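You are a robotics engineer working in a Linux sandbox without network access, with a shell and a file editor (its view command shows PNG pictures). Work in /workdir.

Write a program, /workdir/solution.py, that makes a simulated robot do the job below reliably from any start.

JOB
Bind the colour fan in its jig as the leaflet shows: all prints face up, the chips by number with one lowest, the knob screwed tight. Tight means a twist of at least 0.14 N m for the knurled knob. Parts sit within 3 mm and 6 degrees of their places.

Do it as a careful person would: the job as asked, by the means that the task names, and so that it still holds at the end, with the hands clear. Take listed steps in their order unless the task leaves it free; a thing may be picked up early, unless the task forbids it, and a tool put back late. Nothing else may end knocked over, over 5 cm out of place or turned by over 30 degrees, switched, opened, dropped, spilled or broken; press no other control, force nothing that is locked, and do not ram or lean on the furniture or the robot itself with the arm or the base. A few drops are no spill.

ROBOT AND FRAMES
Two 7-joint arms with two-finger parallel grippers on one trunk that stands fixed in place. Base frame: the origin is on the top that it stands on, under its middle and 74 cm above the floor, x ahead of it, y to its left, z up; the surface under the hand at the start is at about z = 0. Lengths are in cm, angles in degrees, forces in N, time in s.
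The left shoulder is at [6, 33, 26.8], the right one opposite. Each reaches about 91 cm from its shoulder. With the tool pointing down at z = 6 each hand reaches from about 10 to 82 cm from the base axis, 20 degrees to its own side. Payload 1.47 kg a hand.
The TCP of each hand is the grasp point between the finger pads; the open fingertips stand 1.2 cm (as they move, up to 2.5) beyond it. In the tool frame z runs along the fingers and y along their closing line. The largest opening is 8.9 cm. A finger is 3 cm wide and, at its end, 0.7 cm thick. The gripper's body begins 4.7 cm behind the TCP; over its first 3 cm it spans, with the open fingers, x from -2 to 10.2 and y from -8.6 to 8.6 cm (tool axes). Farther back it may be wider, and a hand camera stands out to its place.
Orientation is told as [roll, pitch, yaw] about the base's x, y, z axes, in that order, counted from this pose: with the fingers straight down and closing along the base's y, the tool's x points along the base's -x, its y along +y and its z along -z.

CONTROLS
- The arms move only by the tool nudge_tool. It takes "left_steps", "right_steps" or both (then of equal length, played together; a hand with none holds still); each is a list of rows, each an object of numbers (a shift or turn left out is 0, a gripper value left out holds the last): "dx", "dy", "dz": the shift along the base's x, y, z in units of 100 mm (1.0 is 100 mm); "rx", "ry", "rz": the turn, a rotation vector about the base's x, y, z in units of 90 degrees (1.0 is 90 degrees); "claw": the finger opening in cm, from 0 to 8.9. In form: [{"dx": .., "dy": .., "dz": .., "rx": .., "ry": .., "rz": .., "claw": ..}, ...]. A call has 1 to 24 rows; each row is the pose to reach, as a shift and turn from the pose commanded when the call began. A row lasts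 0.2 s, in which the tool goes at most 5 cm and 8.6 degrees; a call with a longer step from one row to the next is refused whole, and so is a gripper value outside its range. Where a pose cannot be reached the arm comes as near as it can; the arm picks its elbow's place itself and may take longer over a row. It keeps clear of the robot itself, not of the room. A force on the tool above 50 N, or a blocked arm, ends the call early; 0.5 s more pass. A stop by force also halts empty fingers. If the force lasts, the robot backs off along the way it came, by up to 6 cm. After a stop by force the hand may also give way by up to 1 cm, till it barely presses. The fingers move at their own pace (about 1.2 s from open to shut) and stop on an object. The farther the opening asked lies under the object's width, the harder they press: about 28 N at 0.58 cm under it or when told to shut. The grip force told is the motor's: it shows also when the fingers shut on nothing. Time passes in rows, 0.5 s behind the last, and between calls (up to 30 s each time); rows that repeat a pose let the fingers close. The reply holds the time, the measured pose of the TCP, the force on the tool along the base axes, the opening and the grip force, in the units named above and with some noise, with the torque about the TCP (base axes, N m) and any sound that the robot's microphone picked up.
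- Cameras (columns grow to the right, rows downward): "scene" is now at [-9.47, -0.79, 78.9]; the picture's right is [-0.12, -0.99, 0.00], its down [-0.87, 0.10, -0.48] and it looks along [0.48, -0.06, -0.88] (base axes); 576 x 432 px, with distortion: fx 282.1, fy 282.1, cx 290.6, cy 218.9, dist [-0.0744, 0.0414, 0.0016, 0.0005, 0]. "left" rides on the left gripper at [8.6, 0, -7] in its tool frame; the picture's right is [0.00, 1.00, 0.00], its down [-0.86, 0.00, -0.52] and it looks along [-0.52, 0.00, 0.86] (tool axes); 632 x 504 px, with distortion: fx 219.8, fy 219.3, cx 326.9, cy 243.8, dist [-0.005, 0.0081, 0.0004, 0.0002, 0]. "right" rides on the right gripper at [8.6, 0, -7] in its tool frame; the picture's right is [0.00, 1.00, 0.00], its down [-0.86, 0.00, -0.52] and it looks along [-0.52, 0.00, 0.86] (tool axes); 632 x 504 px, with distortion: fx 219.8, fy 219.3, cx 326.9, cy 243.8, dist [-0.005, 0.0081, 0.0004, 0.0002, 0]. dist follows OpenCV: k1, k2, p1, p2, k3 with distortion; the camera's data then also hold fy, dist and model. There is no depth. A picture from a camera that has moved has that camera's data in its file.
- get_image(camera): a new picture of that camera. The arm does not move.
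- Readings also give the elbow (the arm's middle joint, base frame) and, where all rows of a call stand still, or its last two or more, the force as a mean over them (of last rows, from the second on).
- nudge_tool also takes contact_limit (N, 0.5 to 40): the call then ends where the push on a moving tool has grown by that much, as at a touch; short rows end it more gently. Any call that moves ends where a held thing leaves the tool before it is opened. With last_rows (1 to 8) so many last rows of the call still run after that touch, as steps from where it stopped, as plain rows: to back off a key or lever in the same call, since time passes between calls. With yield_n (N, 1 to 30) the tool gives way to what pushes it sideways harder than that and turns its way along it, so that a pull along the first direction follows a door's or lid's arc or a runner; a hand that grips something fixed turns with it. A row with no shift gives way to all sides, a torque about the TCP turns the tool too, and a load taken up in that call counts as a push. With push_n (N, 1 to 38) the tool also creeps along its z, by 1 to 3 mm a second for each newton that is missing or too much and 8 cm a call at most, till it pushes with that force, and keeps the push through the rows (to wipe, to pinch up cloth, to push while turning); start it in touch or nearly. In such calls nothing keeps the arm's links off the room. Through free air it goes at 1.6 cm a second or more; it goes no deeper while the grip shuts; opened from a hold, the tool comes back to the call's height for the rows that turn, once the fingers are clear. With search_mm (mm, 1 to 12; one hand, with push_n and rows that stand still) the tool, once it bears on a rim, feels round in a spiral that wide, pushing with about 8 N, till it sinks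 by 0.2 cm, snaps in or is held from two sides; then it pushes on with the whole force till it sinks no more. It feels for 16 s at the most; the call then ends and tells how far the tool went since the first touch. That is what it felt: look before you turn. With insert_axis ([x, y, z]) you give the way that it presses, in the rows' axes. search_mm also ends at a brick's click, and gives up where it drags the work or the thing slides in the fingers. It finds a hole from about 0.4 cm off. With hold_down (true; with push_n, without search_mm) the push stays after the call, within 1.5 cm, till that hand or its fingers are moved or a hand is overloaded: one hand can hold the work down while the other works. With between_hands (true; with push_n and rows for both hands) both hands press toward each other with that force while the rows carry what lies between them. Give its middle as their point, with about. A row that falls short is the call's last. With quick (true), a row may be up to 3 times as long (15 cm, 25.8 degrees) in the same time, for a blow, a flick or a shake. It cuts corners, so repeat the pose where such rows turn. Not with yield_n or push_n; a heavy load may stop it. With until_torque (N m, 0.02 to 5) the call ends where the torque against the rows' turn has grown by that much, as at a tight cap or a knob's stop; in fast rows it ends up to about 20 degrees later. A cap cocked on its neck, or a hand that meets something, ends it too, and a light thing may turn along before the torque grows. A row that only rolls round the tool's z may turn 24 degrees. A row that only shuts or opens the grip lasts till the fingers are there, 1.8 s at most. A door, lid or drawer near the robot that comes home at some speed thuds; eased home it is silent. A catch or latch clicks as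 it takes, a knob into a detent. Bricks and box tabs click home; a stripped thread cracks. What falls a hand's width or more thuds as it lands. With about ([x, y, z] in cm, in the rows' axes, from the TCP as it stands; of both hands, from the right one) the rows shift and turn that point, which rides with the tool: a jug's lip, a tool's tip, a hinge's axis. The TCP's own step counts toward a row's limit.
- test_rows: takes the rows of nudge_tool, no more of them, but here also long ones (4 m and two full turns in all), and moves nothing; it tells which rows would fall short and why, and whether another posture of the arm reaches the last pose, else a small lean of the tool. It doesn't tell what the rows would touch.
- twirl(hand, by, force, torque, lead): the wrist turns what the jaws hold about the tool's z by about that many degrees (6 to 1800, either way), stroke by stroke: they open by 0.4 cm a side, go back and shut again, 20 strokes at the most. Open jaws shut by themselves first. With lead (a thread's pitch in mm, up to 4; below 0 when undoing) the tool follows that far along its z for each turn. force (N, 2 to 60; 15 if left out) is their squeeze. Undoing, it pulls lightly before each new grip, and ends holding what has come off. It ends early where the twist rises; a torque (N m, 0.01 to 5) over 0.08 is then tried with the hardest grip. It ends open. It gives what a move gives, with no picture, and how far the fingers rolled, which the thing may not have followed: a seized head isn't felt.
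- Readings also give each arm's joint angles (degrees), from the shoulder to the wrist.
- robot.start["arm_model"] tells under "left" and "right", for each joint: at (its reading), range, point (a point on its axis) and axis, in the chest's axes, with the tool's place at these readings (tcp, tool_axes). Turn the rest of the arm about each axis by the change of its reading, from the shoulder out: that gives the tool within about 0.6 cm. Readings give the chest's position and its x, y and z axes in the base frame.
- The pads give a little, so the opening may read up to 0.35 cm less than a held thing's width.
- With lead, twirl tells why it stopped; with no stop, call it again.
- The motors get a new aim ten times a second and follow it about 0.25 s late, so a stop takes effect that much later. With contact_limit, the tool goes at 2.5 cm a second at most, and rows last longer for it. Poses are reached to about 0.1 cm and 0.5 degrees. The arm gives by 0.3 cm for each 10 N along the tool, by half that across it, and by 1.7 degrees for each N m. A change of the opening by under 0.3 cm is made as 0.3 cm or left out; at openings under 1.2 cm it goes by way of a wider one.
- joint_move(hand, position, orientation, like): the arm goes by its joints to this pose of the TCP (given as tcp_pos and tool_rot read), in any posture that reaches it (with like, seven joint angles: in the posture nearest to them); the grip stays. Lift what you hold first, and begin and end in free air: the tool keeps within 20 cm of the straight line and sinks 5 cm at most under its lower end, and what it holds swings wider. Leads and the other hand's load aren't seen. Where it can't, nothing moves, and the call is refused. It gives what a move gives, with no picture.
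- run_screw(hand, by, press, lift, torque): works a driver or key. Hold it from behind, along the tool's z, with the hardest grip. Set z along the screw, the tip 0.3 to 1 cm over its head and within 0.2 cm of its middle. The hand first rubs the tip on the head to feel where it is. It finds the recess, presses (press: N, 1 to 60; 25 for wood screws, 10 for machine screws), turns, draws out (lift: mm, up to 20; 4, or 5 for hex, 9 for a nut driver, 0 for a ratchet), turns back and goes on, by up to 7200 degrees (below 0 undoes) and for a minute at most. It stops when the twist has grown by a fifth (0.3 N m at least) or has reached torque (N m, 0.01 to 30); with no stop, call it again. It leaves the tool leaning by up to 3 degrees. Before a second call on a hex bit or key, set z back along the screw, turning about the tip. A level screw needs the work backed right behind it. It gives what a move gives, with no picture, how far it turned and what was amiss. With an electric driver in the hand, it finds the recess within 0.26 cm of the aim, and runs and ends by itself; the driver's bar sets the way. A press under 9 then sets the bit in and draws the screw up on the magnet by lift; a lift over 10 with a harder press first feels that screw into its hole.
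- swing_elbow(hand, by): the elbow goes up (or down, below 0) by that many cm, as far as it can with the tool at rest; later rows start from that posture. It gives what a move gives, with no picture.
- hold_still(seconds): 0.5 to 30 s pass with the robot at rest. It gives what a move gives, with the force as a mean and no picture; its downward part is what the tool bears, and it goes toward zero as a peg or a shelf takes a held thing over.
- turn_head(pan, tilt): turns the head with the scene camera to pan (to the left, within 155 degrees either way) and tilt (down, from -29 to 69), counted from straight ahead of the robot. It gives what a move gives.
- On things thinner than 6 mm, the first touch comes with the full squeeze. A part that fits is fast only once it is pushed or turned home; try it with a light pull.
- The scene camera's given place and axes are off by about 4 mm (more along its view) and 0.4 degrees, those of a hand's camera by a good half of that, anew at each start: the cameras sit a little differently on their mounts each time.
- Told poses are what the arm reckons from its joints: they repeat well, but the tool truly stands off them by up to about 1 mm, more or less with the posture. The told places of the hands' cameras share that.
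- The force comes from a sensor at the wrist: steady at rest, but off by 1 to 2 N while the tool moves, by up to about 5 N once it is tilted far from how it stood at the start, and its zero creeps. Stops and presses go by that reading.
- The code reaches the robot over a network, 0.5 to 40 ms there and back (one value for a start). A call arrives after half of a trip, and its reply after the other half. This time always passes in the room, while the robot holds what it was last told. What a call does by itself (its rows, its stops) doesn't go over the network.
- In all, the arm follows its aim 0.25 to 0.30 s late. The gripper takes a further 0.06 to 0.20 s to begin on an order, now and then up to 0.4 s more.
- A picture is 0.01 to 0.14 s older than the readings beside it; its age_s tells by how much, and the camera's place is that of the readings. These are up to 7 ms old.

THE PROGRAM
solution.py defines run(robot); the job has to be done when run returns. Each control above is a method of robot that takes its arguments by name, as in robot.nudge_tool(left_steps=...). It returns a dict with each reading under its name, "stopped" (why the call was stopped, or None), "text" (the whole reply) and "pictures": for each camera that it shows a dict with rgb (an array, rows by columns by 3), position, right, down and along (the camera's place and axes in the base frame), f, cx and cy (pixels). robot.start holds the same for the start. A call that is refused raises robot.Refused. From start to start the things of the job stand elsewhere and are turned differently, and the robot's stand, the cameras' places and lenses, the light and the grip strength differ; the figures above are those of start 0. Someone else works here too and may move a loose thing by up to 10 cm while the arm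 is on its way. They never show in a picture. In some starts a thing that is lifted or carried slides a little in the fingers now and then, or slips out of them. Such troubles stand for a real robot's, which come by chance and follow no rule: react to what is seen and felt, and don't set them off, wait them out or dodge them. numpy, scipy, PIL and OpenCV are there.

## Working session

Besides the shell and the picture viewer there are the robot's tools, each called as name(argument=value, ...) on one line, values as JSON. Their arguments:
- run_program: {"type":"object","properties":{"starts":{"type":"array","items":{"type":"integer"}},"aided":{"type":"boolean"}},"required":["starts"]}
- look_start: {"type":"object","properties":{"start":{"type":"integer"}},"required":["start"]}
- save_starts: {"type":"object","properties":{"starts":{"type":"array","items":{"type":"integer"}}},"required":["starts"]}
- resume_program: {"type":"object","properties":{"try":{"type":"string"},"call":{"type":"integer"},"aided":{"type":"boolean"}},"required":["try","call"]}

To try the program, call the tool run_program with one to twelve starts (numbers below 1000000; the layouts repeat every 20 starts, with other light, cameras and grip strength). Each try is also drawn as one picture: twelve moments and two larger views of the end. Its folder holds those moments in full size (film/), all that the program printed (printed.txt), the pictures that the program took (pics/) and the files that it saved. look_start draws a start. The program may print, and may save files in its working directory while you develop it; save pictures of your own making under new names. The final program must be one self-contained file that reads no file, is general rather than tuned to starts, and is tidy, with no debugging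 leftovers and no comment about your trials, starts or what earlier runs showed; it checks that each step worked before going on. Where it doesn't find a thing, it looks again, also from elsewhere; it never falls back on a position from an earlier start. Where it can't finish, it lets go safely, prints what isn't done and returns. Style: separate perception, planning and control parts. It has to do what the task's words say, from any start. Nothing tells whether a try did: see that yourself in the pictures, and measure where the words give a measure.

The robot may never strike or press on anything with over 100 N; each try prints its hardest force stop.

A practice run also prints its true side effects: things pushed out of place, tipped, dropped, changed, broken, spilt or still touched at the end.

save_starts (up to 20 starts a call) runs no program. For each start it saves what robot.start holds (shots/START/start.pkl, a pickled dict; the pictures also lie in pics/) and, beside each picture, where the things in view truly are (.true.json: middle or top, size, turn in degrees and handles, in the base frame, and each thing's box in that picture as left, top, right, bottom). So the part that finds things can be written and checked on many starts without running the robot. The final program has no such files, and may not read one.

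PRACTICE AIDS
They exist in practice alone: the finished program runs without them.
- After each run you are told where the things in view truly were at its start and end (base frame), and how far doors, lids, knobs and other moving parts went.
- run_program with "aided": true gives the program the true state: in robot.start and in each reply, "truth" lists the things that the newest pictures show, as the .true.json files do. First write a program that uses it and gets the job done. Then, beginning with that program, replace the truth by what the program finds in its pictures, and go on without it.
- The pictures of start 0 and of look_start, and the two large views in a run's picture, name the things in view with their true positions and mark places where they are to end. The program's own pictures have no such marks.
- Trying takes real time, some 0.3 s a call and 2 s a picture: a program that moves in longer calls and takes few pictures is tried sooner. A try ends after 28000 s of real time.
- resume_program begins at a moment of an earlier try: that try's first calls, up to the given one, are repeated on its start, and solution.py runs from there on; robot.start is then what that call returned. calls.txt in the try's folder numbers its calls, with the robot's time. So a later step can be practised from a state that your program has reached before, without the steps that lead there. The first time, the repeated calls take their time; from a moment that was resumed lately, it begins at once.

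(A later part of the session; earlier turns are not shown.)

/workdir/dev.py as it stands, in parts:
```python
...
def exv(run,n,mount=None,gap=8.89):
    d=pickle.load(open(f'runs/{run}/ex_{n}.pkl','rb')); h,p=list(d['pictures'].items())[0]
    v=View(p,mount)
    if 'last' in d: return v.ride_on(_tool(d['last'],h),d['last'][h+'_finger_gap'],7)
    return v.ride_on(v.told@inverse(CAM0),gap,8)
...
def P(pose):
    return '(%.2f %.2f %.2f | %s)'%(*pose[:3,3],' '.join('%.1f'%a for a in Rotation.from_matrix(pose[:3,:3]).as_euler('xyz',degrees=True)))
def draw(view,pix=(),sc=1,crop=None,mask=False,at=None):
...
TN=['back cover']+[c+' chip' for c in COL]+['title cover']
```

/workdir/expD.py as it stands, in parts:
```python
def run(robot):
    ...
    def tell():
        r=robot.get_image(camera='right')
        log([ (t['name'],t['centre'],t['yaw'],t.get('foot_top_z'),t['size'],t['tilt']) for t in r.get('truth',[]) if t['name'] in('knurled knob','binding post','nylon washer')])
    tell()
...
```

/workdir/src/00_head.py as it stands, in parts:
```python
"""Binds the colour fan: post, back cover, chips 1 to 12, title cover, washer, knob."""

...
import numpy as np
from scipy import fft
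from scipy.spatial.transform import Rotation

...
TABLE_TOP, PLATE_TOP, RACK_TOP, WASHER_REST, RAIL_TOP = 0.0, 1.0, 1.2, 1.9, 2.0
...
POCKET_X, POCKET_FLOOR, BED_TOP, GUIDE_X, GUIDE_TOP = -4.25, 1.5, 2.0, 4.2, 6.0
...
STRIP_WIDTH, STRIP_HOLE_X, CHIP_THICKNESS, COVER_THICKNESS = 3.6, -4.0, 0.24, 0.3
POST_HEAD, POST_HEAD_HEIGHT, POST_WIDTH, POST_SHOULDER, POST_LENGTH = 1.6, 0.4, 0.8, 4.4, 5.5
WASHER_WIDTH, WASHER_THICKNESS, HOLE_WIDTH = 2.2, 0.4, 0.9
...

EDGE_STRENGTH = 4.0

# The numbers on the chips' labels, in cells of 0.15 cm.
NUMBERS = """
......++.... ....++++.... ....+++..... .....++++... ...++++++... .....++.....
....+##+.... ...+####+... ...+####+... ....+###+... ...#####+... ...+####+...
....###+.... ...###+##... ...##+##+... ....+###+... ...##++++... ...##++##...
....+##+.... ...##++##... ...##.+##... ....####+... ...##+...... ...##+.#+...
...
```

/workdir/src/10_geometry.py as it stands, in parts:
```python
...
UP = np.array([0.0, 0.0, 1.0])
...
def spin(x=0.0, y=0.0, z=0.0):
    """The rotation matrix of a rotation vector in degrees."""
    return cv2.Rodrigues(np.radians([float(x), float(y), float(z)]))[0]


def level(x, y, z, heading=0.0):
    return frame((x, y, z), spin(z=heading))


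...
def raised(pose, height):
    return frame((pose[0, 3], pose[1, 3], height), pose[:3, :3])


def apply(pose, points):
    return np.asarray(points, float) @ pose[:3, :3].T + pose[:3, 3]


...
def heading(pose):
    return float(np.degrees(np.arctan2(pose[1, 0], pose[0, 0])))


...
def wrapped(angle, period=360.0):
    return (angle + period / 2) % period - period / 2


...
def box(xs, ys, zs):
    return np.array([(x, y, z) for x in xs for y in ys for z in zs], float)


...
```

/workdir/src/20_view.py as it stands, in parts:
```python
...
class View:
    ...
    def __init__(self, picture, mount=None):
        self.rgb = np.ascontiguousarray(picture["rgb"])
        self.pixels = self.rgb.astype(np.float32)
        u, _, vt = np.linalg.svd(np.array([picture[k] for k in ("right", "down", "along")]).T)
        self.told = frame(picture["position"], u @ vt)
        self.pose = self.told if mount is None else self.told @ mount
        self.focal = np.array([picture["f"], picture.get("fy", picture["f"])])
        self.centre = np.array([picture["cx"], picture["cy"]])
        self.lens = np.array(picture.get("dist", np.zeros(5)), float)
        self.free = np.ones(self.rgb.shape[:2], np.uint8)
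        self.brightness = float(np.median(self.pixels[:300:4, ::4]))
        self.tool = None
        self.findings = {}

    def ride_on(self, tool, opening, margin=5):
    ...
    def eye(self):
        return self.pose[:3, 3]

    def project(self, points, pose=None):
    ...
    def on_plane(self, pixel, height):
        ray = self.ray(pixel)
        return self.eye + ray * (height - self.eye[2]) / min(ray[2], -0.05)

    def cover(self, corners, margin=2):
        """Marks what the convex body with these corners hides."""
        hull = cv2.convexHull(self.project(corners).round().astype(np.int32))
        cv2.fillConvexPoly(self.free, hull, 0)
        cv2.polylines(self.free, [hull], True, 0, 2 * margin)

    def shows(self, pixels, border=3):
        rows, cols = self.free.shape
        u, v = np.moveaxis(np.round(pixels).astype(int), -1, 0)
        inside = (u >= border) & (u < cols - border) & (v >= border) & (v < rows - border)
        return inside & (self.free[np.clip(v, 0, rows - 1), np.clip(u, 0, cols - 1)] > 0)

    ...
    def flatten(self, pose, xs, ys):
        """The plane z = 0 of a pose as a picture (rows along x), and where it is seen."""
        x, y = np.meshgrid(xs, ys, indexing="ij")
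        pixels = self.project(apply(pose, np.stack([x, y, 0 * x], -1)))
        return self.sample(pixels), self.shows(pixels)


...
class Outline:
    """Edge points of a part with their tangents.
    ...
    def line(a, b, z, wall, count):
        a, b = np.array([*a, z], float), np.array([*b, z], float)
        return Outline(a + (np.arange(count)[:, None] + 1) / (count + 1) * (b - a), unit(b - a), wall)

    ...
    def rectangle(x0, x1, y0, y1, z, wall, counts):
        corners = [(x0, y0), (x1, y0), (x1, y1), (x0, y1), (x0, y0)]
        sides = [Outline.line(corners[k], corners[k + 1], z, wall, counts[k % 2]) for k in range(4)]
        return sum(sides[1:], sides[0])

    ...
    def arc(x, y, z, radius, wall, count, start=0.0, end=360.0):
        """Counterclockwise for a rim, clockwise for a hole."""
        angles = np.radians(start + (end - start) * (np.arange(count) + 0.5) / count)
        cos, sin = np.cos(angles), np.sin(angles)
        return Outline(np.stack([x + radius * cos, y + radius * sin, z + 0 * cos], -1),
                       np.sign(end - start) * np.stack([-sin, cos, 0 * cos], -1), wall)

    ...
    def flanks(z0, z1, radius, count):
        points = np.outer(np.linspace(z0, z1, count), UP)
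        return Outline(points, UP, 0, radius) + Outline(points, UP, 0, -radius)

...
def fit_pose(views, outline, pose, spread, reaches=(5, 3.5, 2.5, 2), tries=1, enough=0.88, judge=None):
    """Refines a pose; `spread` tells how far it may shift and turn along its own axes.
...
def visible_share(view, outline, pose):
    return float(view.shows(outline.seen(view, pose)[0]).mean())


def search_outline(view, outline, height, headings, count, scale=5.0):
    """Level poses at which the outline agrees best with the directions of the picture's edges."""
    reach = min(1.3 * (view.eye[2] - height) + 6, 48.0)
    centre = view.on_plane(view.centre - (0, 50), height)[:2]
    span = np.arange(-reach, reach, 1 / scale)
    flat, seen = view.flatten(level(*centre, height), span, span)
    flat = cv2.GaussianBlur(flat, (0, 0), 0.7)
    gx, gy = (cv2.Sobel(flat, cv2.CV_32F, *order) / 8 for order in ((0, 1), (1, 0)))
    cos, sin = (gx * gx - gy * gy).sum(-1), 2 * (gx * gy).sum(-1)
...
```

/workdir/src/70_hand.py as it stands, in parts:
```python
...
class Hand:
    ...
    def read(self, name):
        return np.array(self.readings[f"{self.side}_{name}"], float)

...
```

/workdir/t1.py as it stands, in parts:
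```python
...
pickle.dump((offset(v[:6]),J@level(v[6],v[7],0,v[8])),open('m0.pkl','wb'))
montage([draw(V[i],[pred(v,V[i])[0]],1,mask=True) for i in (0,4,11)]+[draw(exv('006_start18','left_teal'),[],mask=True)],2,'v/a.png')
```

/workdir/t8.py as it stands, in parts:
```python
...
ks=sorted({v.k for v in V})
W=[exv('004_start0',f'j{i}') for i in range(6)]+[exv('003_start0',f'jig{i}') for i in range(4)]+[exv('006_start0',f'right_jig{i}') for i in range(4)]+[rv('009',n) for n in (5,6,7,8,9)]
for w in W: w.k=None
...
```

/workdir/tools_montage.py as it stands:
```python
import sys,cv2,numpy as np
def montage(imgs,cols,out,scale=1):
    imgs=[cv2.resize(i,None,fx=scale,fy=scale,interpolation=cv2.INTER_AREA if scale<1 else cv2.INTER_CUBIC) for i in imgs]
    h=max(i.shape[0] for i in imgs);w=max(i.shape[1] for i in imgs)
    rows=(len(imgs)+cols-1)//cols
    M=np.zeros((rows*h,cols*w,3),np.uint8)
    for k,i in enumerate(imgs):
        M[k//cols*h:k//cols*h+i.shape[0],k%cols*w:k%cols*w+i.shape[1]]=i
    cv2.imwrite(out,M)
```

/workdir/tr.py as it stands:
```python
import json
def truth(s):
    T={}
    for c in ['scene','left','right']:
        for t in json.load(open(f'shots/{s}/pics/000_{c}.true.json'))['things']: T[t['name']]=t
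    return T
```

```bash
cd /workdir && python3 - <<'E'
s=open('src/20_view.py').read()
a=s.index("def search_outline")
s=s[:a]+'''class Pattern:
    """How something flat looks from above, to search pictures for it."""

    def __init__(self, length, width, cell, ground, layers):
        """`layers` lists (shape, colour); a shape tells for x and y whether they lie in it."""
        counts = [2 * round(size / cell / 2) + 1 for size in (length, width)]
        x, y = np.meshgrid(*((np.arange(4 * n) - 2 * n + 0.5) * cell / 4 for n in counts), indexing="ij")
        image = np.full(x.shape + (3,), ground, np.float32)
        for shape, colour in layers:
            image[shape(x, y)] = colour
        self.cell = cell
        self.image = cv2.GaussianBlur(cv2.resize(image, counts[::-1], interpolation=cv2.INTER_AREA), (0, 0), 0.7)

    def search(self, view, height, headings, count):
        """The level poses at this height where the picture is most like the pattern."""
        half = int(min(1.15 * (view.eye[2] - height) + 6, 45.0) / self.cell)
        centre = view.on_plane(view.centre - (0, 50), height)[:2]
        span = np.arange(-half, half + 1) * self.cell
        flat, seen = view.flatten(level(*centre, height), span, span)
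        flat[~seen] = np.median(flat[seen], 0)
        flat = cv2.GaussianBlur(flat, (0, 0), 0.6)
        # A fine chequer keeps faint shadows from scoring as well as real contrast.
        chequer = (np.indices(flat.shape)[:2].sum(0) % 2 * 0.12 * view.brightness).astype(np.float32)
        margin = np.array(self.image.shape[:2]) // 2
        peaks = []
        for angle in headings:
            turned = cv2.warpAffine(flat, cv2.getRotationMatrix2D((half, half), -angle, 1), seen.shape)
            score = cv2.matchTemplate(turned + chequer, self.image, cv2.TM_CCOEFF_NORMED)
            for cell in np.argwhere((score == cv2.dilate(score, np.ones((9, 9)))) & (score > 0.3)):
                place = centre + spin(z=angle)[:2, :2] @ (cell + margin - half) * self.cell
                peaks.append((score[tuple(cell)], *place, angle))
        poses = []
        for _, x, y, angle in sorted(peaks, reverse=True):
            if len(poses) < count and all(np.hypot(*(pose[:2, 3] - (x, y))) > 1.5 for pose in poses):
                poses.append(level(x, y, height, angle))
        return poses


def patch(x0, x1, y0, y1):
    return lambda x, y: (x0 < x) & (x < x1) & (y0 < y) & (y < y1)


def disc(diameter, centre=0.0):
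    return lambda x, y: np.hypot(x - centre, y) < diameter / 2


'''
s=s.replace("        self.findings = {}\n","")
open('src/20_view.py','w').write(s)
s=open('src/00_head.py').read()
s=s.replace("from scipy import fft\n","")
s=s.replace('''EDGE_STRENGTH = 4.0
''','''EDGE_STRENGTH = 4.0

WOOD, STEEL, PAPER, INK = (130, 104, 78), (165, 163, 163), (228, 228, 228), (45, 46, 48)
CREAM, STRIPE_GREEN, PLATE_BLUE = (232, 220, 178), (60, 102, 92), (92, 103, 112)
CHIP_COLOURS = ((205, 55, 50), (220, 118, 52), (222, 192, 48), (52, 110, 58), (46, 122, 128), (62, 82, 165),
                (76, 52, 110), (235, 155, 182), (115, 82, 58), (88, 91, 96), (166, 172, 182), (208, 212, 212))
''')
open('src/00_head.py','w').write(s)
E
cat > src/30_parts.py <<'E'
# =============================================================================
# Perception: the jig and the parts
# =============================================================================

def blueness(colours):
    """Low for wood, brass and yellow; about one for white and steel."""
    return (colours[..., 2] + 2.0) / (colours[..., 0] + 2.0)


def ring(radius, z=0.0, count=16):
    return Outline.arc(0, 0, z, radius, 0, count).points


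def ramp(value, low, high):
    return float(np.clip((value - low) / (high - low), 0, 1))


def correlation(a, b):
    a, b = a - a.mean(), b - b.mean()
    return float((a * b).sum() / max(np.linalg.norm(a) * np.linalg.norm(b), 1e-6))


class Jig:
    """Pose: on the table under the middle of the plate, x toward the guides."""

    name = "jig"
    outline = (Outline.rectangle(-7.5, 7.5, -5.5, 5.5, PLATE_TOP, 1.0, (30, 22))
               + Outline.line((3.6, -2.65), (4.85, -2.65), GUIDE_TOP, 5.0, 4)
               + Outline.line((4.85, 2.65), (3.6, 2.65), GUIDE_TOP, 5.0, 4))
    empty = (outline + Outline.line((-3.0, -1.2), (5.2, -1.2), BED_TOP, 1.0, 14)
             + Outline.line((5.2, 1.2), (-3.0, 1.2), BED_TOP, 1.0, 14)
             + Outline.line((5.22, -1.1), (5.22, 1.1), BED_TOP, 1.0, 6))
    pattern = Pattern(17.5, 13.5, 0.4, (150, 130, 104),
                      [(patch(-7.5, 7.5, -5.5, 5.5), PLATE_BLUE), (patch(-5.5, 5.2, -1.2, 1.2), (125, 130, 135))])

    def guides_shown(self, view, pose):
        """Whether yellow stands where the guides should."""
        for side in (-1, 1):
            colours = view.colours(apply(pose, box((3.9, 4.2, 4.5), (side * 2.4,), (4.5, 5.2, 5.9))))
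            if ((blueness(colours) < 0.5) & (colours[:, 1] > 0.7 * colours[:, 0])).sum() < 5:
                return False
        return True

    def fit(self, views, pose, doubt=0.3, tries=6):
        return fit_pose(views, self.outline, pose, (doubt, doubt, 0, 0, 0, 5 * doubt), tries=tries, enough=0.8)

    def find(self, view):
        found = []
        for guess in self.pattern.search(view, PLATE_TOP, range(0, 180, 4), 4):
            for turn in (0, 180):
                pose, quality = self.fit([view], raised(guess, 0) @ level(0, 0, 0, turn))
                if self.guides_shown(view, pose):
                    found.append((pose, quality))
        return found


class Strip:
    """A chip or a cover. Pose: in the middle of the printed face, x away from the hole."""

    CELL = 0.15
    body = (Outline.line((-4.1, -1.8), (5.1, -1.8), 0, 0.24, 16) + Outline.line((5.1, 1.8), (-4.1, 1.8), 0, 0.24, 16)
            + Outline.line((5.5, -1.4), (5.5, 1.4), 0, 0.24, 8) + Outline.line((-5.5, 0.6), (-5.5, -0.6), 0, 0.24, 3)
            + Outline.arc(-4.1, 0.4, 0, 1.4, 0.24, 6, 90, 180) + Outline.arc(-4.1, -0.4, 0, 1.4, 0.24, 6, 180, 270)
            + Outline.arc(STRIP_HOLE_X, 0, 0, HOLE_WIDTH / 2, 0.24, 12, 360, 0))
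    corners = box((-5.5, 5.5), (-1.8, 1.8), (0.0,))

    def __init__(self, name, thickness, colour, layers=(), outline=body, ink=None, ink_corner=None):
        """`ink` is the print in cells, from `ink_corner` toward -x (rows) and -y (columns)."""
        def face(x, y):
            return patch(-4.1, 5.5, -1.8, 1.8)(x, y) | (np.hypot(x + 4.1, np.maximum(abs(y) - 0.4, 0)) < 1.4)
        self.name, self.thickness, self.outline, self.ink, self.ink_corner = name, thickness, outline, ink, ink_corner
        self.pattern = Pattern(12.4, 5.0, 0.3, WOOD,
                               [(face, colour), (disc(HOLE_WIDTH, STRIP_HOLE_X), (60, 48, 36)), *layers])
        self.rivals = []

    @classmethod
    def in_order(cls):
        """Back cover, chips 1 to 12 and title cover."""
        rows = [row.split() for row in NUMBERS.split("\n") if row]
        label, stripe = (2.1, 5.1, -1.5, 1.5), (-2.65, 4.95, 0.55, 1.45)
        chips = []
        for k, colour in enumerate(CHIP_COLOURS):
            cells = [[".+#".index(cell) / 2 for cell in row[k % 6]] for row in rows[k // 6 * 12:k // 6 * 12 + 12]]
            half = 0.45 if k < 9 else 0.75
            layers = [(patch(*label), PAPER), (patch(3.15, 4.9, -half, half), (105, 105, 105))]
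            outline = cls.body if min(colour) > 200 else cls.body + Outline.rectangle(*label, 0, 0, (8, 8))
            chips.append(cls(f"chip {k + 1}", CHIP_THICKNESS, colour, layers, outline,
                             np.pad(cells, ((1, 0), (2, 2))), (5.025, 1.125)))
        for chip in chips:
            chip.rivals = chips
        title = cls("title cover", COVER_THICKNESS, CREAM, [(patch(*stripe), STRIPE_GREEN)],
                    cls.body + Outline.rectangle(*stripe, 0, 0, (10, 3)),
                    np.pad(np.ones((50, 6)), ((3, 2), (1, 4))), (5.3, 1.53))
        return [cls("back cover", COVER_THICKNESS, INK), *chips, title]

    def likeness(self, view, pose, play=0):
        """How well the face agrees with this strip's print, from 0 to 1."""
        if self.ink is None:
            return self.plainness(view, pose)
        xs, ys = (first - self.CELL * np.arange(-play, count + play)
                  for first, count in zip(self.ink_corner, self.ink.shape))
        face, seen = view.flatten(pose, xs, ys)
        if seen.mean() < 0.7:
            return 0.0
        corner, along, across = view.project(apply(pose, [(4, 0, 0), (4 + self.CELL, 0, 0), (4, self.CELL, 0)]))
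        blur = [0.8 / max(np.linalg.norm(step - corner), 0.2) for step in (across, along)]
        ink = cv2.GaussianBlur(self.ink, (0, 0), sigmaX=blur[0], sigmaY=blur[1], borderType=cv2.BORDER_REPLICATE)
        windows = [np.s_[i:i + ink.shape[0], j:j + ink.shape[1]] for i, j in np.ndindex(2 * play + 1, 2 * play + 1)]
        return max(0.0, *(correlation(ink[seen[w]], -face[w][seen[w]].mean(-1)) for w in windows))

    @staticmethod
    def plainness(view, pose):
        """Near one for a dark, colourless face without print."""
        face, seen = view.flatten(pose, np.arange(-3.0, 5.1, 0.15), np.arange(-1.3, 1.31, 0.15))
        if seen.mean() < 0.6:
            return 0.0
        grey = face.mean(-1) / view.brightness
        printed = (grey - cv2.GaussianBlur(grey, (0, 0), 4))[seen].std()
        coloured = np.median(np.ptp(face[seen], axis=-1)) / view.brightness
        return ramp(printed, 0.12, 0.05) * ramp(coloured, 0.3, 0.15) * ramp(np.percentile(grey[seen], 20), 1.1, 0.7)

    def fit(self, views, pose, spread, tries=1):
        """The quality is low if the print is that of another strip."""
        def judge(fitted):
            return ramp(self.likeness(views[-1], fitted), 0.2, 0.85)
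        pose, quality = fit_pose(views, self.outline, pose, spread, tries=tries, judge=judge)
        if self.rivals:
            lead = self.likeness(views[-1], pose, 1) - max(rival.likeness(views[-1], pose, 1) for rival in self.rivals)
            quality *= ramp(lead, -0.04, -0.005)
        return pose, quality

    def find(self, view, rest):
        return [self.fit([view], guess, (0.2, 0.15, 0.15, 0, 0, 2), 3)
                for guess in self.pattern.search(view, rest + self.thickness, range(0, 360, 5), 4)]


class Washer:
    """Pose: in the middle of the upper face."""

    name = "washer"
    outline = (Outline.arc(0, 0, 0, WASHER_WIDTH / 2, WASHER_THICKNESS, 24)
               + Outline.arc(0, 0, 0, HOLE_WIDTH / 2, WASHER_THICKNESS, 12, 360, 0))
    pattern = Pattern(3.4, 3.4, 0.15, WOOD, [(disc(WASHER_WIDTH), PAPER), (disc(HOLE_WIDTH), WOOD)])

    def likeness(self, view, pose):
        """How clearly a white ring stands out from what is around it."""
        face, around = (view.colours(apply(pose, ring(radius))) for radius in (0.78, 1.5))
        if len(face) < 12 or len(around) < 8:
            return 0.0
        brighter = np.percentile(face.min(-1), 15) / np.percentile(around.min(-1), 65)
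        return ramp(brighter, 1.0, 1.4) * ramp(np.median(face.min(-1) / face.max(-1)), 0.5, 0.7)

    def fit(self, views, pose, spread, tries=1):
        return fit_pose(views, self.outline, pose, np.r_[spread[:5], 0], (4, 3, 2, 2), tries)

    def find(self, view, rest):
        fits = [self.fit([view], guess, (0.2, 0.2, 0, 0, 0, 0))
                for guess in self.pattern.search(view, rest + WASHER_THICKNESS, [0], 6)]
        return [(pose, quality * self.likeness(view, pose)) for pose, quality in fits]


class Post:
    """Pose: under the middle of the head, z along the shank."""

    name = "post"
    outline = (Outline.rectangle(-0.8, 0.8, -0.8, 0.8, POST_HEAD_HEIGHT, POST_HEAD_HEIGHT, (7, 7))
               + Outline.flanks(1.2, 4.2, POST_WIDTH / 2, 5) + Outline.flanks(4.65, 5.2, 0.28, 3)
               + Outline.arc(0, 0, POST_LENGTH, 0.2, 0, 6))
    pattern = Pattern(3.2, 3.2, 0.15, WOOD, [(patch(-0.8, 0.8, -0.8, 0.8), STEEL)])

    def likeness(self, view, pose):
        """How clearly steel shows at the head and at the tip, with wood around the head."""
        head = view.colours(apply(pose, box((-0.6, 0.6), (-0.6, 0.6), (POST_HEAD_HEIGHT,))))
        tip = view.colours(apply(pose, np.outer(np.linspace(4.6, 5.4, 5), UP)))
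        around = view.colours(apply(pose, ring(1.7)))
        if len(head) < 2 or len(tip) < 3 or len(around) < 6:
            return 0.0
        ground = np.percentile(blueness(around), 60)
        wooden = np.mean((around[:, 0] > around[:, 1]) & (around[:, 1] > around[:, 2]) & (blueness(around) > 0.25))
        return (ramp(np.median(blueness(head)) / ground, 1.0, 1.2) * ramp(np.median(blueness(tip)) / ground, 1.0, 1.2)
                * ramp(wooden, 0.4, 0.7))

    def fit(self, views, pose, spread, tries=1):
        return fit_pose(views, self.outline, pose, spread, (4, 3, 2, 2), tries, enough=0.8)

    def find(self, view, rest):
        fits = [self.fit([view], raised(guess, rest), (0.15, 0.15, 0, 0, 0, 8), 3)
                for guess in self.pattern.search(view, rest + POST_HEAD_HEIGHT, range(0, 90, 15), 12)]
        return [(pose, quality * self.likeness(view, pose)) for pose, quality in fits]


E
cat > t9.py <<'E'
from dev import *
S=Strip.in_order()
def rep(L,t,T,hd=True):
    if t not in T: return '?'
    L=sorted(L,key=lambda a:-a[1]); ok=[np.linalg.norm(np.array(T[t]['centre'][:2])-a[:2,3])<1.0 and (not hd or abs(wrapped(heading(a)-T[t]['yaw']-90))<4) for a,q in L]
    g=max([q for (a,q),o in zip(L,ok) if o],default=-1); b=max([q for (a,q),o in zip(L,ok) if not o],default=0)
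    return ('%.2f'%g if g>=0 else '--')+('/%.2f'%b if b>0.3 else '')
for run,s,ns in (('006_start18',18,('left_park','right_park','left_jig0','right_binding')),('006_start16',16,('left_park','right_park')),('006_start0',0,('left_park','right_park'))):
  T=truth(s)
  for n in ns:
    v=exv(run,n); t0=time.time(); out=[]
    for k,x in enumerate(S):
        t=T[TN[k]]; vis=visible_share(v,x.body,level(*t['centre'][:2],2.24,t['yaw']+90))
        r=rep(x.find(v,RAIL_TOP),TN[k],T)
        if vis>0.3 or r!='--': out.append('%d[%.1f]:%s'%(k,vis,r))
    t2=time.time(); j=Jig().find(v); t3=time.time()
    w=rep(Washer().find(v,WASHER_REST),'nylon washer',T,0); p=rep(Post().find(v,RACK_TOP),'binding post',T,0)
    print(run,n,'t %.1f %.1f %.1f'%((t2-t0)/14,t3-t2,time.time()-t3),' '.join(out)); print('   jig',[(P(a),round(q,2)) for a,q in j],'W',w,'P',p)
E
python3 t9.py
```

```text
006_start18 left_park t 1.1 0.8 0.9 0[1.0]:--/0.76 1[0.8]:-- 2[1.0]:1.00 4[1.0]:1.00/0.34 5[0.8]:0.98 7[1.0]:1.00 8[1.0]:0.96 9[1.0]:0.88/0.55 10[0.5]:-- 11[0.4]:0.96 12[1.0]:1.00 13[0.3]:--/0.68
   jig [] W --/0.64 P --/0.66
006_start18 right_park t 1.0 0.8 0.8 1[0.5]:0.86 3[1.0]:1.00 6[1.0]:0.97/0.50 8[1.0]:0.98 10[1.0]:1.00 13[0.8]:0.99/0.42
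   jig [] W 1.00 P 0.72/0.50
006_start18 left_jig0 t 0.7 0.3 0.4 1[1.0]:0.98 2[1.0]:0.99 3[0.6]:-- 4[1.0]:1.00/0.41 5[0.5]:-- 6[0.5]:--/0.45 7[0.4]:-- 8[1.0]:1.00 9[0.8]:--/0.48 10[0.7]:-- 11[1.0]:0.98 12[0.9]:0.95 13[1.0]:1.00/0.62
   jig [('(25.95 8.95 0.00 | 0.0 0.0 0.0)', 0.87)] W --/0.38 P --/0.66
006_start18 right_binding t 0.6 0.5 0.6 1[0.4]:1.00 3[1.0]:1.00 6[1.0]:1.00 8[0.9]:0.98 10[0.8]:--
   jig [] W 0.86/0.78 P 0.84/0.60
006_start16 left_park t 0.9 0.5 0.7 0[1.0]:0.96 2[1.0]:0.99 4[1.0]:1.00/0.46 5[1.0]:0.97 7[1.0]:1.00 8[0.6]:-- 9[0.4]:-- 11[1.0]:0.97 12[1.0]:1.00 13[0.0]:--/0.61
   jig [] W -- P --/0.50
006_start16 right_park t 1.0 0.8 0.9 0[0.0]:--/0.57 1[1.0]:0.83 2[0.6]:-- 3[1.0]:1.00 4[0.0]:--/0.61 6[1.0]:0.88 8[0.7]:0.88/0.68 9[1.0]:-- 10[1.0]:0.98/0.32 13[1.0]:1.00/0.71
   jig [('(25.98 -1.98 0.00 | 0.0 0.0 -0.1)', 0.8)] W 1.00/0.40 P 0.78
006_start0 left_park t 0.9 0.6 0.6 0[1.0]:--/0.64 2[0.9]:0.91 4[1.0]:--/0.42 5[1.0]:0.90 7[1.0]:0.98 8[0.0]:--/0.41 9[1.0]:-- 11[1.0]:0.92 12[1.0]:0.96 13[0.0]:--/0.42
   jig [] W --/0.33 P --/0.33
006_start0 right_park t 0.9 0.7 0.7 0[0.0]:--/0.51 1[1.0]:0.98 2[0.5]:-- 3[0.9]:0.00 6[1.0]:0.98/0.52 8[1.0]:1.00 9[0.9]:-- 10[0.9]:1.00 13[1.0]:1.00/0.41
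   jig [('(31.10 -6.54 0.00 | 0.0 0.0 0.0)', 0.83)] W 1.00 P 0.92/0.66
```

```bash
cd /workdir && cat > t11.py <<'E'
from dev import *
S=Strip.in_order(); ims=[]
for run,n,part in (('006_start18','left_park',S[0]),('006_start0','left_park',S[0]),('006_start16','right_park',S[13]),('006_start16','left_park',Jig())):
    v=exv(run,n)
    if part.name=='jig':
        G=[raised(g,0) for g in part.pattern.search(v,1,range(0,180,4),4)]; L=[part.fit([v],g) for g in G]; print([part.guides_shown(v,a) for a,q in L])
    else:
        G=part.pattern.search(v,2.3,range(0,360,5),4); L=part.find(v,2.0)
    print([(P(g),P(a),round(q,2)) for g,(a,q) in zip(G,L)])
    ims.append(draw(v,[part.outline.seen(v,a)[0] for a,q in L],1.0))
montage(ims,2,'v/a.png')
E
python3 t11.py
```

```text
[('(36.79 42.76 2.30 | 0.0 0.0 170.0)', '(36.79 42.74 2.66 | 0.0 0.0 168.6)', 0.76), ('(18.96 29.76 2.30 | 0.0 0.0 170.0)', '(19.17 29.64 2.33 | 0.0 0.0 171.5)', 0.0), ('(33.05 11.03 2.30 | 0.0 0.0 95.0)', '(33.04 11.14 2.17 | 0.0 0.0 93.0)', 0.0), ('(34.09 33.84 2.30 | 0.0 0.0 165.0)', '(34.20 33.90 2.16 | 0.0 0.0 168.5)', 0.0)]
[('(40.70 28.64 2.30 | 0.0 0.0 -175.0)', '(40.45 28.33 2.00 | 0.0 0.0 -177.4)', 0.64), ('(26.30 17.75 2.30 | 0.0 0.0 5.0)', '(26.45 17.51 2.20 | 0.0 0.0 6.6)', 0.0), ('(19.94 50.81 2.30 | 0.0 0.0 -5.0)', '(19.60 50.56 2.21 | 0.0 0.0 -4.7)', 0.23), ('(16.31 12.97 2.30 | 0.0 0.0 0.0)', '(16.31 12.97 2.30 | 0.0 0.0 0.0)', 0.0)]
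[('(22.40 -28.21 2.30 | 0.0 0.0 5.0)', '(22.54 -28.24 2.29 | 0.0 0.0 7.1)', 1.0), ('(25.86 -2.97 2.30 | 0.0 0.0 180.0)', '(26.36 -3.04 2.53 | 0.0 0.0 -179.6)', 0.71), ('(21.11 -16.05 2.30 | 0.0 0.0 -160.0)', '(21.14 -16.01 2.31 | 0.0 0.0 -162.3)', 0.17), ('(22.86 -1.47 2.30 | 0.0 0.0 0.0)', '(23.04 -1.41 2.24 | 0.0 0.0 -0.5)', 0.51)]
[False, False, False]
[('(19.04 31.67 0.00 | 0.0 0.0 4.0)', '(19.18 31.80 0.00 | 0.0 0.0 3.6)', 0.64), ('(18.74 24.43 0.00 | 0.0 0.0 4.0)', '(19.11 24.67 0.00 | 0.0 0.0 3.7)', 0.58), ('(35.08 25.80 0.00 | 0.0 0.0 0.0)', '(35.17 25.75 0.00 | 0.0 0.0 3.8)', 0.45)]
```

View /workdir/v/a.png

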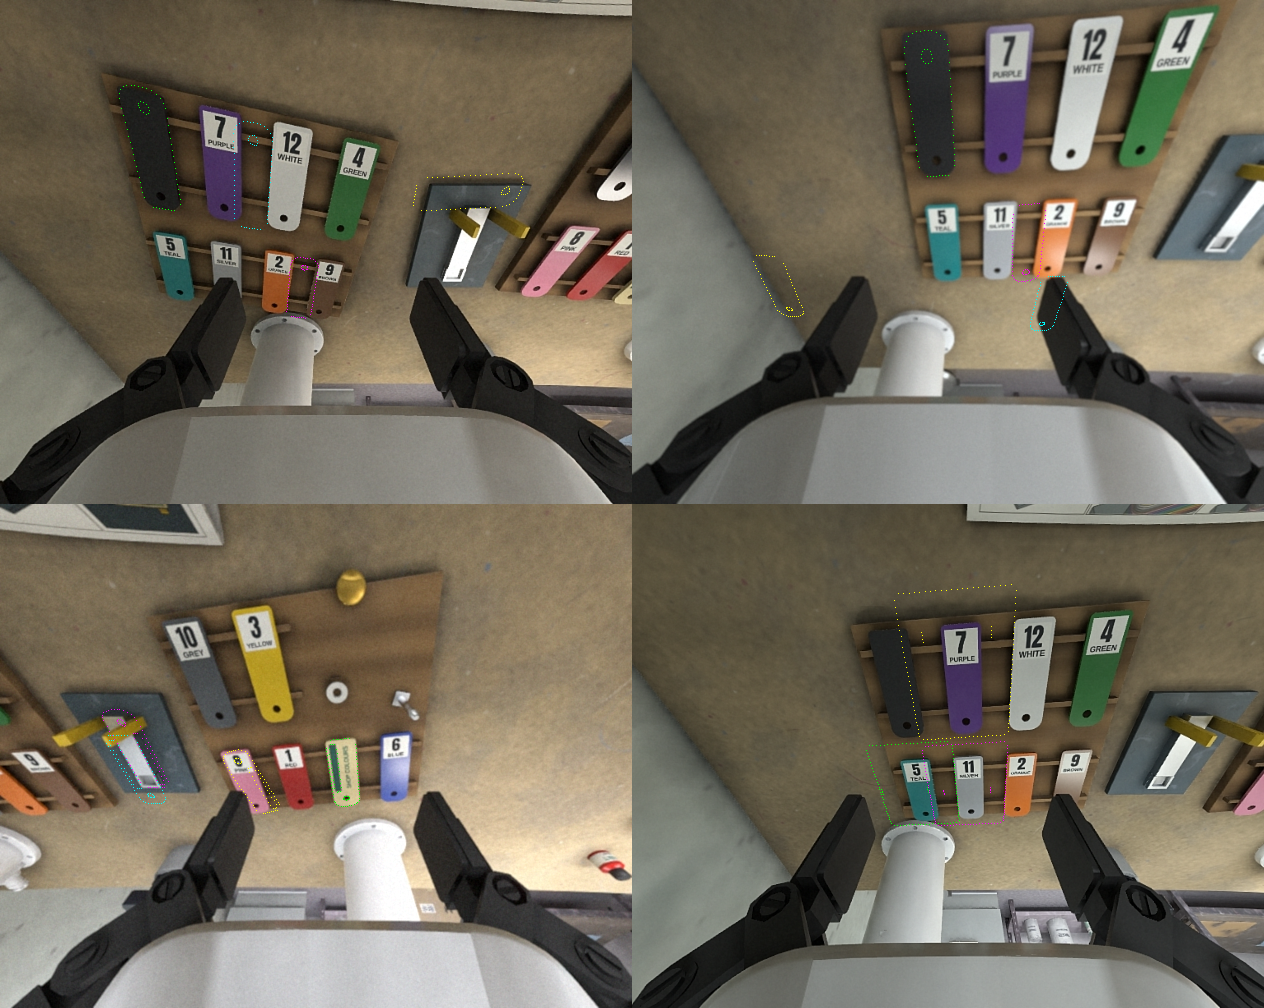

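```bash
cd /workdir && python3 - <<'E'
s=open('src/20_view.py').read()
s=s.replace('''    def __init__(self, length, width, cell, ground, layers):
        """`layers` lists (shape, colour); a shape tells for x and y whether they lie in it."""''','''    def __init__(self, length, width, cell, ground, layers, shade=lambda colours: colours):
        """`layers` lists (shape, colour); a shape tells for x and y whether they lie in it.

        `shade` turns colours into the values that are compared.
        """''')
s=s.replace('''        self.cell = cell
        self.image = cv2.GaussianBlur(cv2.resize(image, counts[::-1], interpolation=cv2.INTER_AREA), (0, 0), 0.7)''','''        self.cell, self.shade = cell, shade
        self.image = cv2.GaussianBlur(shade(cv2.resize(image, counts[::-1], interpolation=cv2.INTER_AREA)), (0, 0), 0.7)''')
s=s.replace("flat = cv2.GaussianBlur(flat, (0, 0), 0.6)","flat = cv2.GaussianBlur(self.shade(flat), (0, 0), 0.6)")
s=s.replace("(np.indices(flat.shape)[:2].sum(0) % 2 * 0.12 * view.brightness).astype(np.float32)","(np.indices(flat.shape)[:2].sum(0) % 2 * 12).astype(np.float32)")
open('src/20_view.py','w').write(s)
s=open('src/30_parts.py').read()
s=s.replace('''def ring(''','''def coolness(colours):
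    """A shade that sets steel and grey paint off from wood, however they gleam."""
    return 250 * np.minimum(blueness(colours), 1.1)


def wooden_share(colours):
    red, green, blue = colours.T
    return float(np.mean((red > green) & (green > blue) & (blueness(colours) > 0.25) & (blueness(colours) < 0.93)))


def ring(''')
s=s.replace('''Pattern(17.5, 13.5, 0.4, (150, 130, 104),
                      [(patch(-7.5, 7.5, -5.5, 5.5), PLATE_BLUE), (patch(-5.5, 5.2, -1.2, 1.2), (125, 130, 135))])''','''Pattern(17.5, 13.5, 0.4, WOOD, [(patch(-7.5, 7.5, -5.5, 5.5), PLATE_BLUE)], coolness)''')
s=s.replace("STEEL)])","STEEL)], coolness)")
s=s.replace('''            + Outline.arc(STRIP_HOLE_X''','''            + Outline.arc(5.1, -1.4, 0, 0.4, 0.24, 2, 270, 360) + Outline.arc(5.1, 1.4, 0, 0.4, 0.24, 2, 0, 90)
            + Outline.arc(STRIP_HOLE_X''')
s=s.replace('''        wooden = np.mean((around[:, 0] > around[:, 1]) & (around[:, 1] > around[:, 2]) & (blueness(around) > 0.25))
''','').replace("ramp(wooden, 0.4, 0.7)","ramp(wooden_share(around), 0.4, 0.7)")
s=s.replace('''        if self.rivals:
''','''        if self.ink is None:
            turned = fit_pose(views, self.outline, pose @ level(0, 0, 0, 180), spread, tries=tries, judge=judge)
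            pose, quality = max((pose, quality), turned, key=lambda fitted: fitted[1])
        if self.rivals:
''')
s=s.replace('''        return max(0.0, *(correlation(ink[seen[w]], -face[w][seen[w]].mean(-1)) for w in windows))''','''        lightness = face[..., 0] if self.rivals else 2 * face[..., 0] - 1.7 * face[..., 1]
        return max(0.0, *(correlation(ink[seen[w]], -lightness[w][seen[w]]) for w in windows))''')
s=s.replace("return ramp(brighter, 1.0, 1.4) * ramp(np.median(face.min(-1) / face.max(-1)), 0.5, 0.7)","""return (ramp(brighter, 1.0, 1.4) * ramp(np.median(face.min(-1) / face.max(-1)), 0.5, 0.7)
                * ramp(wooden_share(around), 0.3, 0.6))""")
open('src/30_parts.py','w').write(s)
E
cat > t12.py <<'E'
from dev import *
ims=[]; res=[]
fs=sorted(glob.glob('runs/005*/ex_k*.pkl'))+sorted(glob.glob('runs/006*/ex_right*.pkl'))+glob.glob('runs/006*/ex_left_park.pkl')
for f in fs[::2]:
    run=f.split('/')[1]; s=int(run.split('start')[1]); n=f.split('ex_')[1][:-4]; v=exv(run,n); T=truth(s)
    for part,rest,t in ((Washer(),WASHER_REST,'nylon washer'),(Post(),RACK_TOP,'binding post')):
        c=np.array(T[t]['centre']); vis=v.shows(v.project([c,c*[1,1,0]+[0,0,1.5]])).all() and np.linalg.norm(c-v.eye)<30
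        L=part.find(v,rest); g=max([q for a,q in L if np.linalg.norm(a[:2,3]-c[:2])<0.9],default=0)
        if vis: res.append((part.name,round(g,2)))
        if vis and g<0.6: ims.append(label(draw(v,(),2.5,(24,24),at=v.project([c])[0]),'MISS%.2f'%g))
        for a,q in L:
            if np.linalg.norm(a[:2,3]-c[:2])>0.9 and q>0.5: ims.append(label(draw(v,[part.outline.seen(v,a)[0]],2.5,(24,24)),'%s%.2f'%(part.name[0],q)))
for k in('washer','post'): print(k,[q for n,q in res if n==k])
montage(ims[:60],12,'v/a.png')
E
python3 t9.py | cut -c1-250; python3 t12.py
```

```text
006_start18 left_park t 0.9 0.4 0.6 0[1.0]:0.96 1[0.8]:-- 2[1.0]:1.00 4[1.0]:1.00/0.40 5[0.8]:0.98 7[1.0]:1.00 8[1.0]:0.95 9[1.0]:0.87/0.48 10[0.4]:-- 11[0.4]:0.97 12[1.0]:1.00 13[0.2]:--/0.63
   jig [('(26.03 9.12 0.00 | 0.0 0.0 0.0)', 0.86)] W -- P --/0.66
006_start18 right_park t 1.1 0.5 0.7 1[0.5]:0.86 3[1.0]:1.00 6[1.0]:0.97/0.50 8[1.0]:0.98 10[1.0]:1.00 13[0.8]:1.00
   jig [] W 1.00 P 0.72/0.56
006_start18 left_jig0 t 0.8 0.3 0.5 1[1.0]:0.98 2[1.0]:0.99 3[0.5]:-- 4[1.0]:1.00/0.40 5[0.5]:--/0.42 6[0.5]:--/0.47 7[0.4]:-- 8[1.0]:1.00 9[0.8]:--/0.57 10[0.7]:-- 11[1.0]:0.97 12[0.9]:0.95 13[0.9]:1.00/0.39
   jig [('(25.95 8.95 0.00 | 0.0 0.0 0.0)', 0.87)] W -- P --/0.43
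006_start18 right_binding t 0.6 0.3 0.4 1[0.4]:0.98 3[1.0]:1.00 6[1.0]:1.00 8[0.9]:0.98 10[0.7]:--
   jig [] W 0.86/0.78 P 0.84/0.60
006_start16 left_park t 0.9 0.4 0.5 0[1.0]:0.96 2[1.0]:0.99 4[1.0]:1.00/0.47 5[1.0]:0.97 7[1.0]:1.00 8[0.5]:-- 9[0.4]:-- 11[1.0]:0.97 12[1.0]:1.00 13[0.0]:--/0.59
   jig [] W -- P --/0.38
006_start16 right_park t 0.9 0.4 0.5 0[0.0]:--/0.59 1[1.0]:0.82 2[0.5]:-- 3[1.0]:1.00 6[1.0]:0.87/0.36 8[0.8]:0.89/0.69 9[0.9]:-- 10[1.0]:0.98/0.34 13[1.0]:1.00/0.63
   jig [] W 1.00/0.40 P 0.78
006_start0 left_park t 0.9 0.4 0.5 0[1.0]:0.97/0.31 2[0.9]:0.92 4[1.0]:--/0.42 5[1.0]:0.90 7[1.0]:0.98 8[0.0]:--/0.43 9[1.0]:-- 11[1.0]:0.92 12[1.0]:0.96 13[0.0]:--/0.34
   jig [] W -- P --
006_start0 right_park t 0.9 0.5 0.6 0[0.0]:--/0.59 1[1.0]:0.98 2[0.5]:-- 3[0.8]:0.00 4[0.0]:--/0.45 6[1.0]:0.97/0.53 8[1.0]:1.00 9[0.9]:--/0.36 10[0.8]:1.00 13[1.0]:1.00
   jig [('(31.10 -6.54 0.00 | 0.0 0.0 -0.0)', 0.83)] W 1.00 P 0.92/0.56
washer [1.0, 0.0, 1.0, 0.0, 1.0, 0.67, 0.83, 1.0, 1.0, 1.0, 1.0, 0.0, 0.97, 1.0, 0.83, 0.92, 1.0, 0.0, 1.0, 0.93, 1.0, 1.0, 0.0, 1.0, 1.0, 1.0, 1.0, 1.0, 1.0, 0.86, 0.89, 1.0]
post [0.88, 0.6, 0.9, 0.52, 0.78, 0.71, 0.86, 0.82, 0.8, 0.88, 0.92, 0.82, 0.76, 0.9, 0.9, 0.0, 0.72, 0.62, 0.84, 0.74, 0.88, 0.96, 0.92, 0.8, 0.82, 0.78, 0.84, 0, 0.72]
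```

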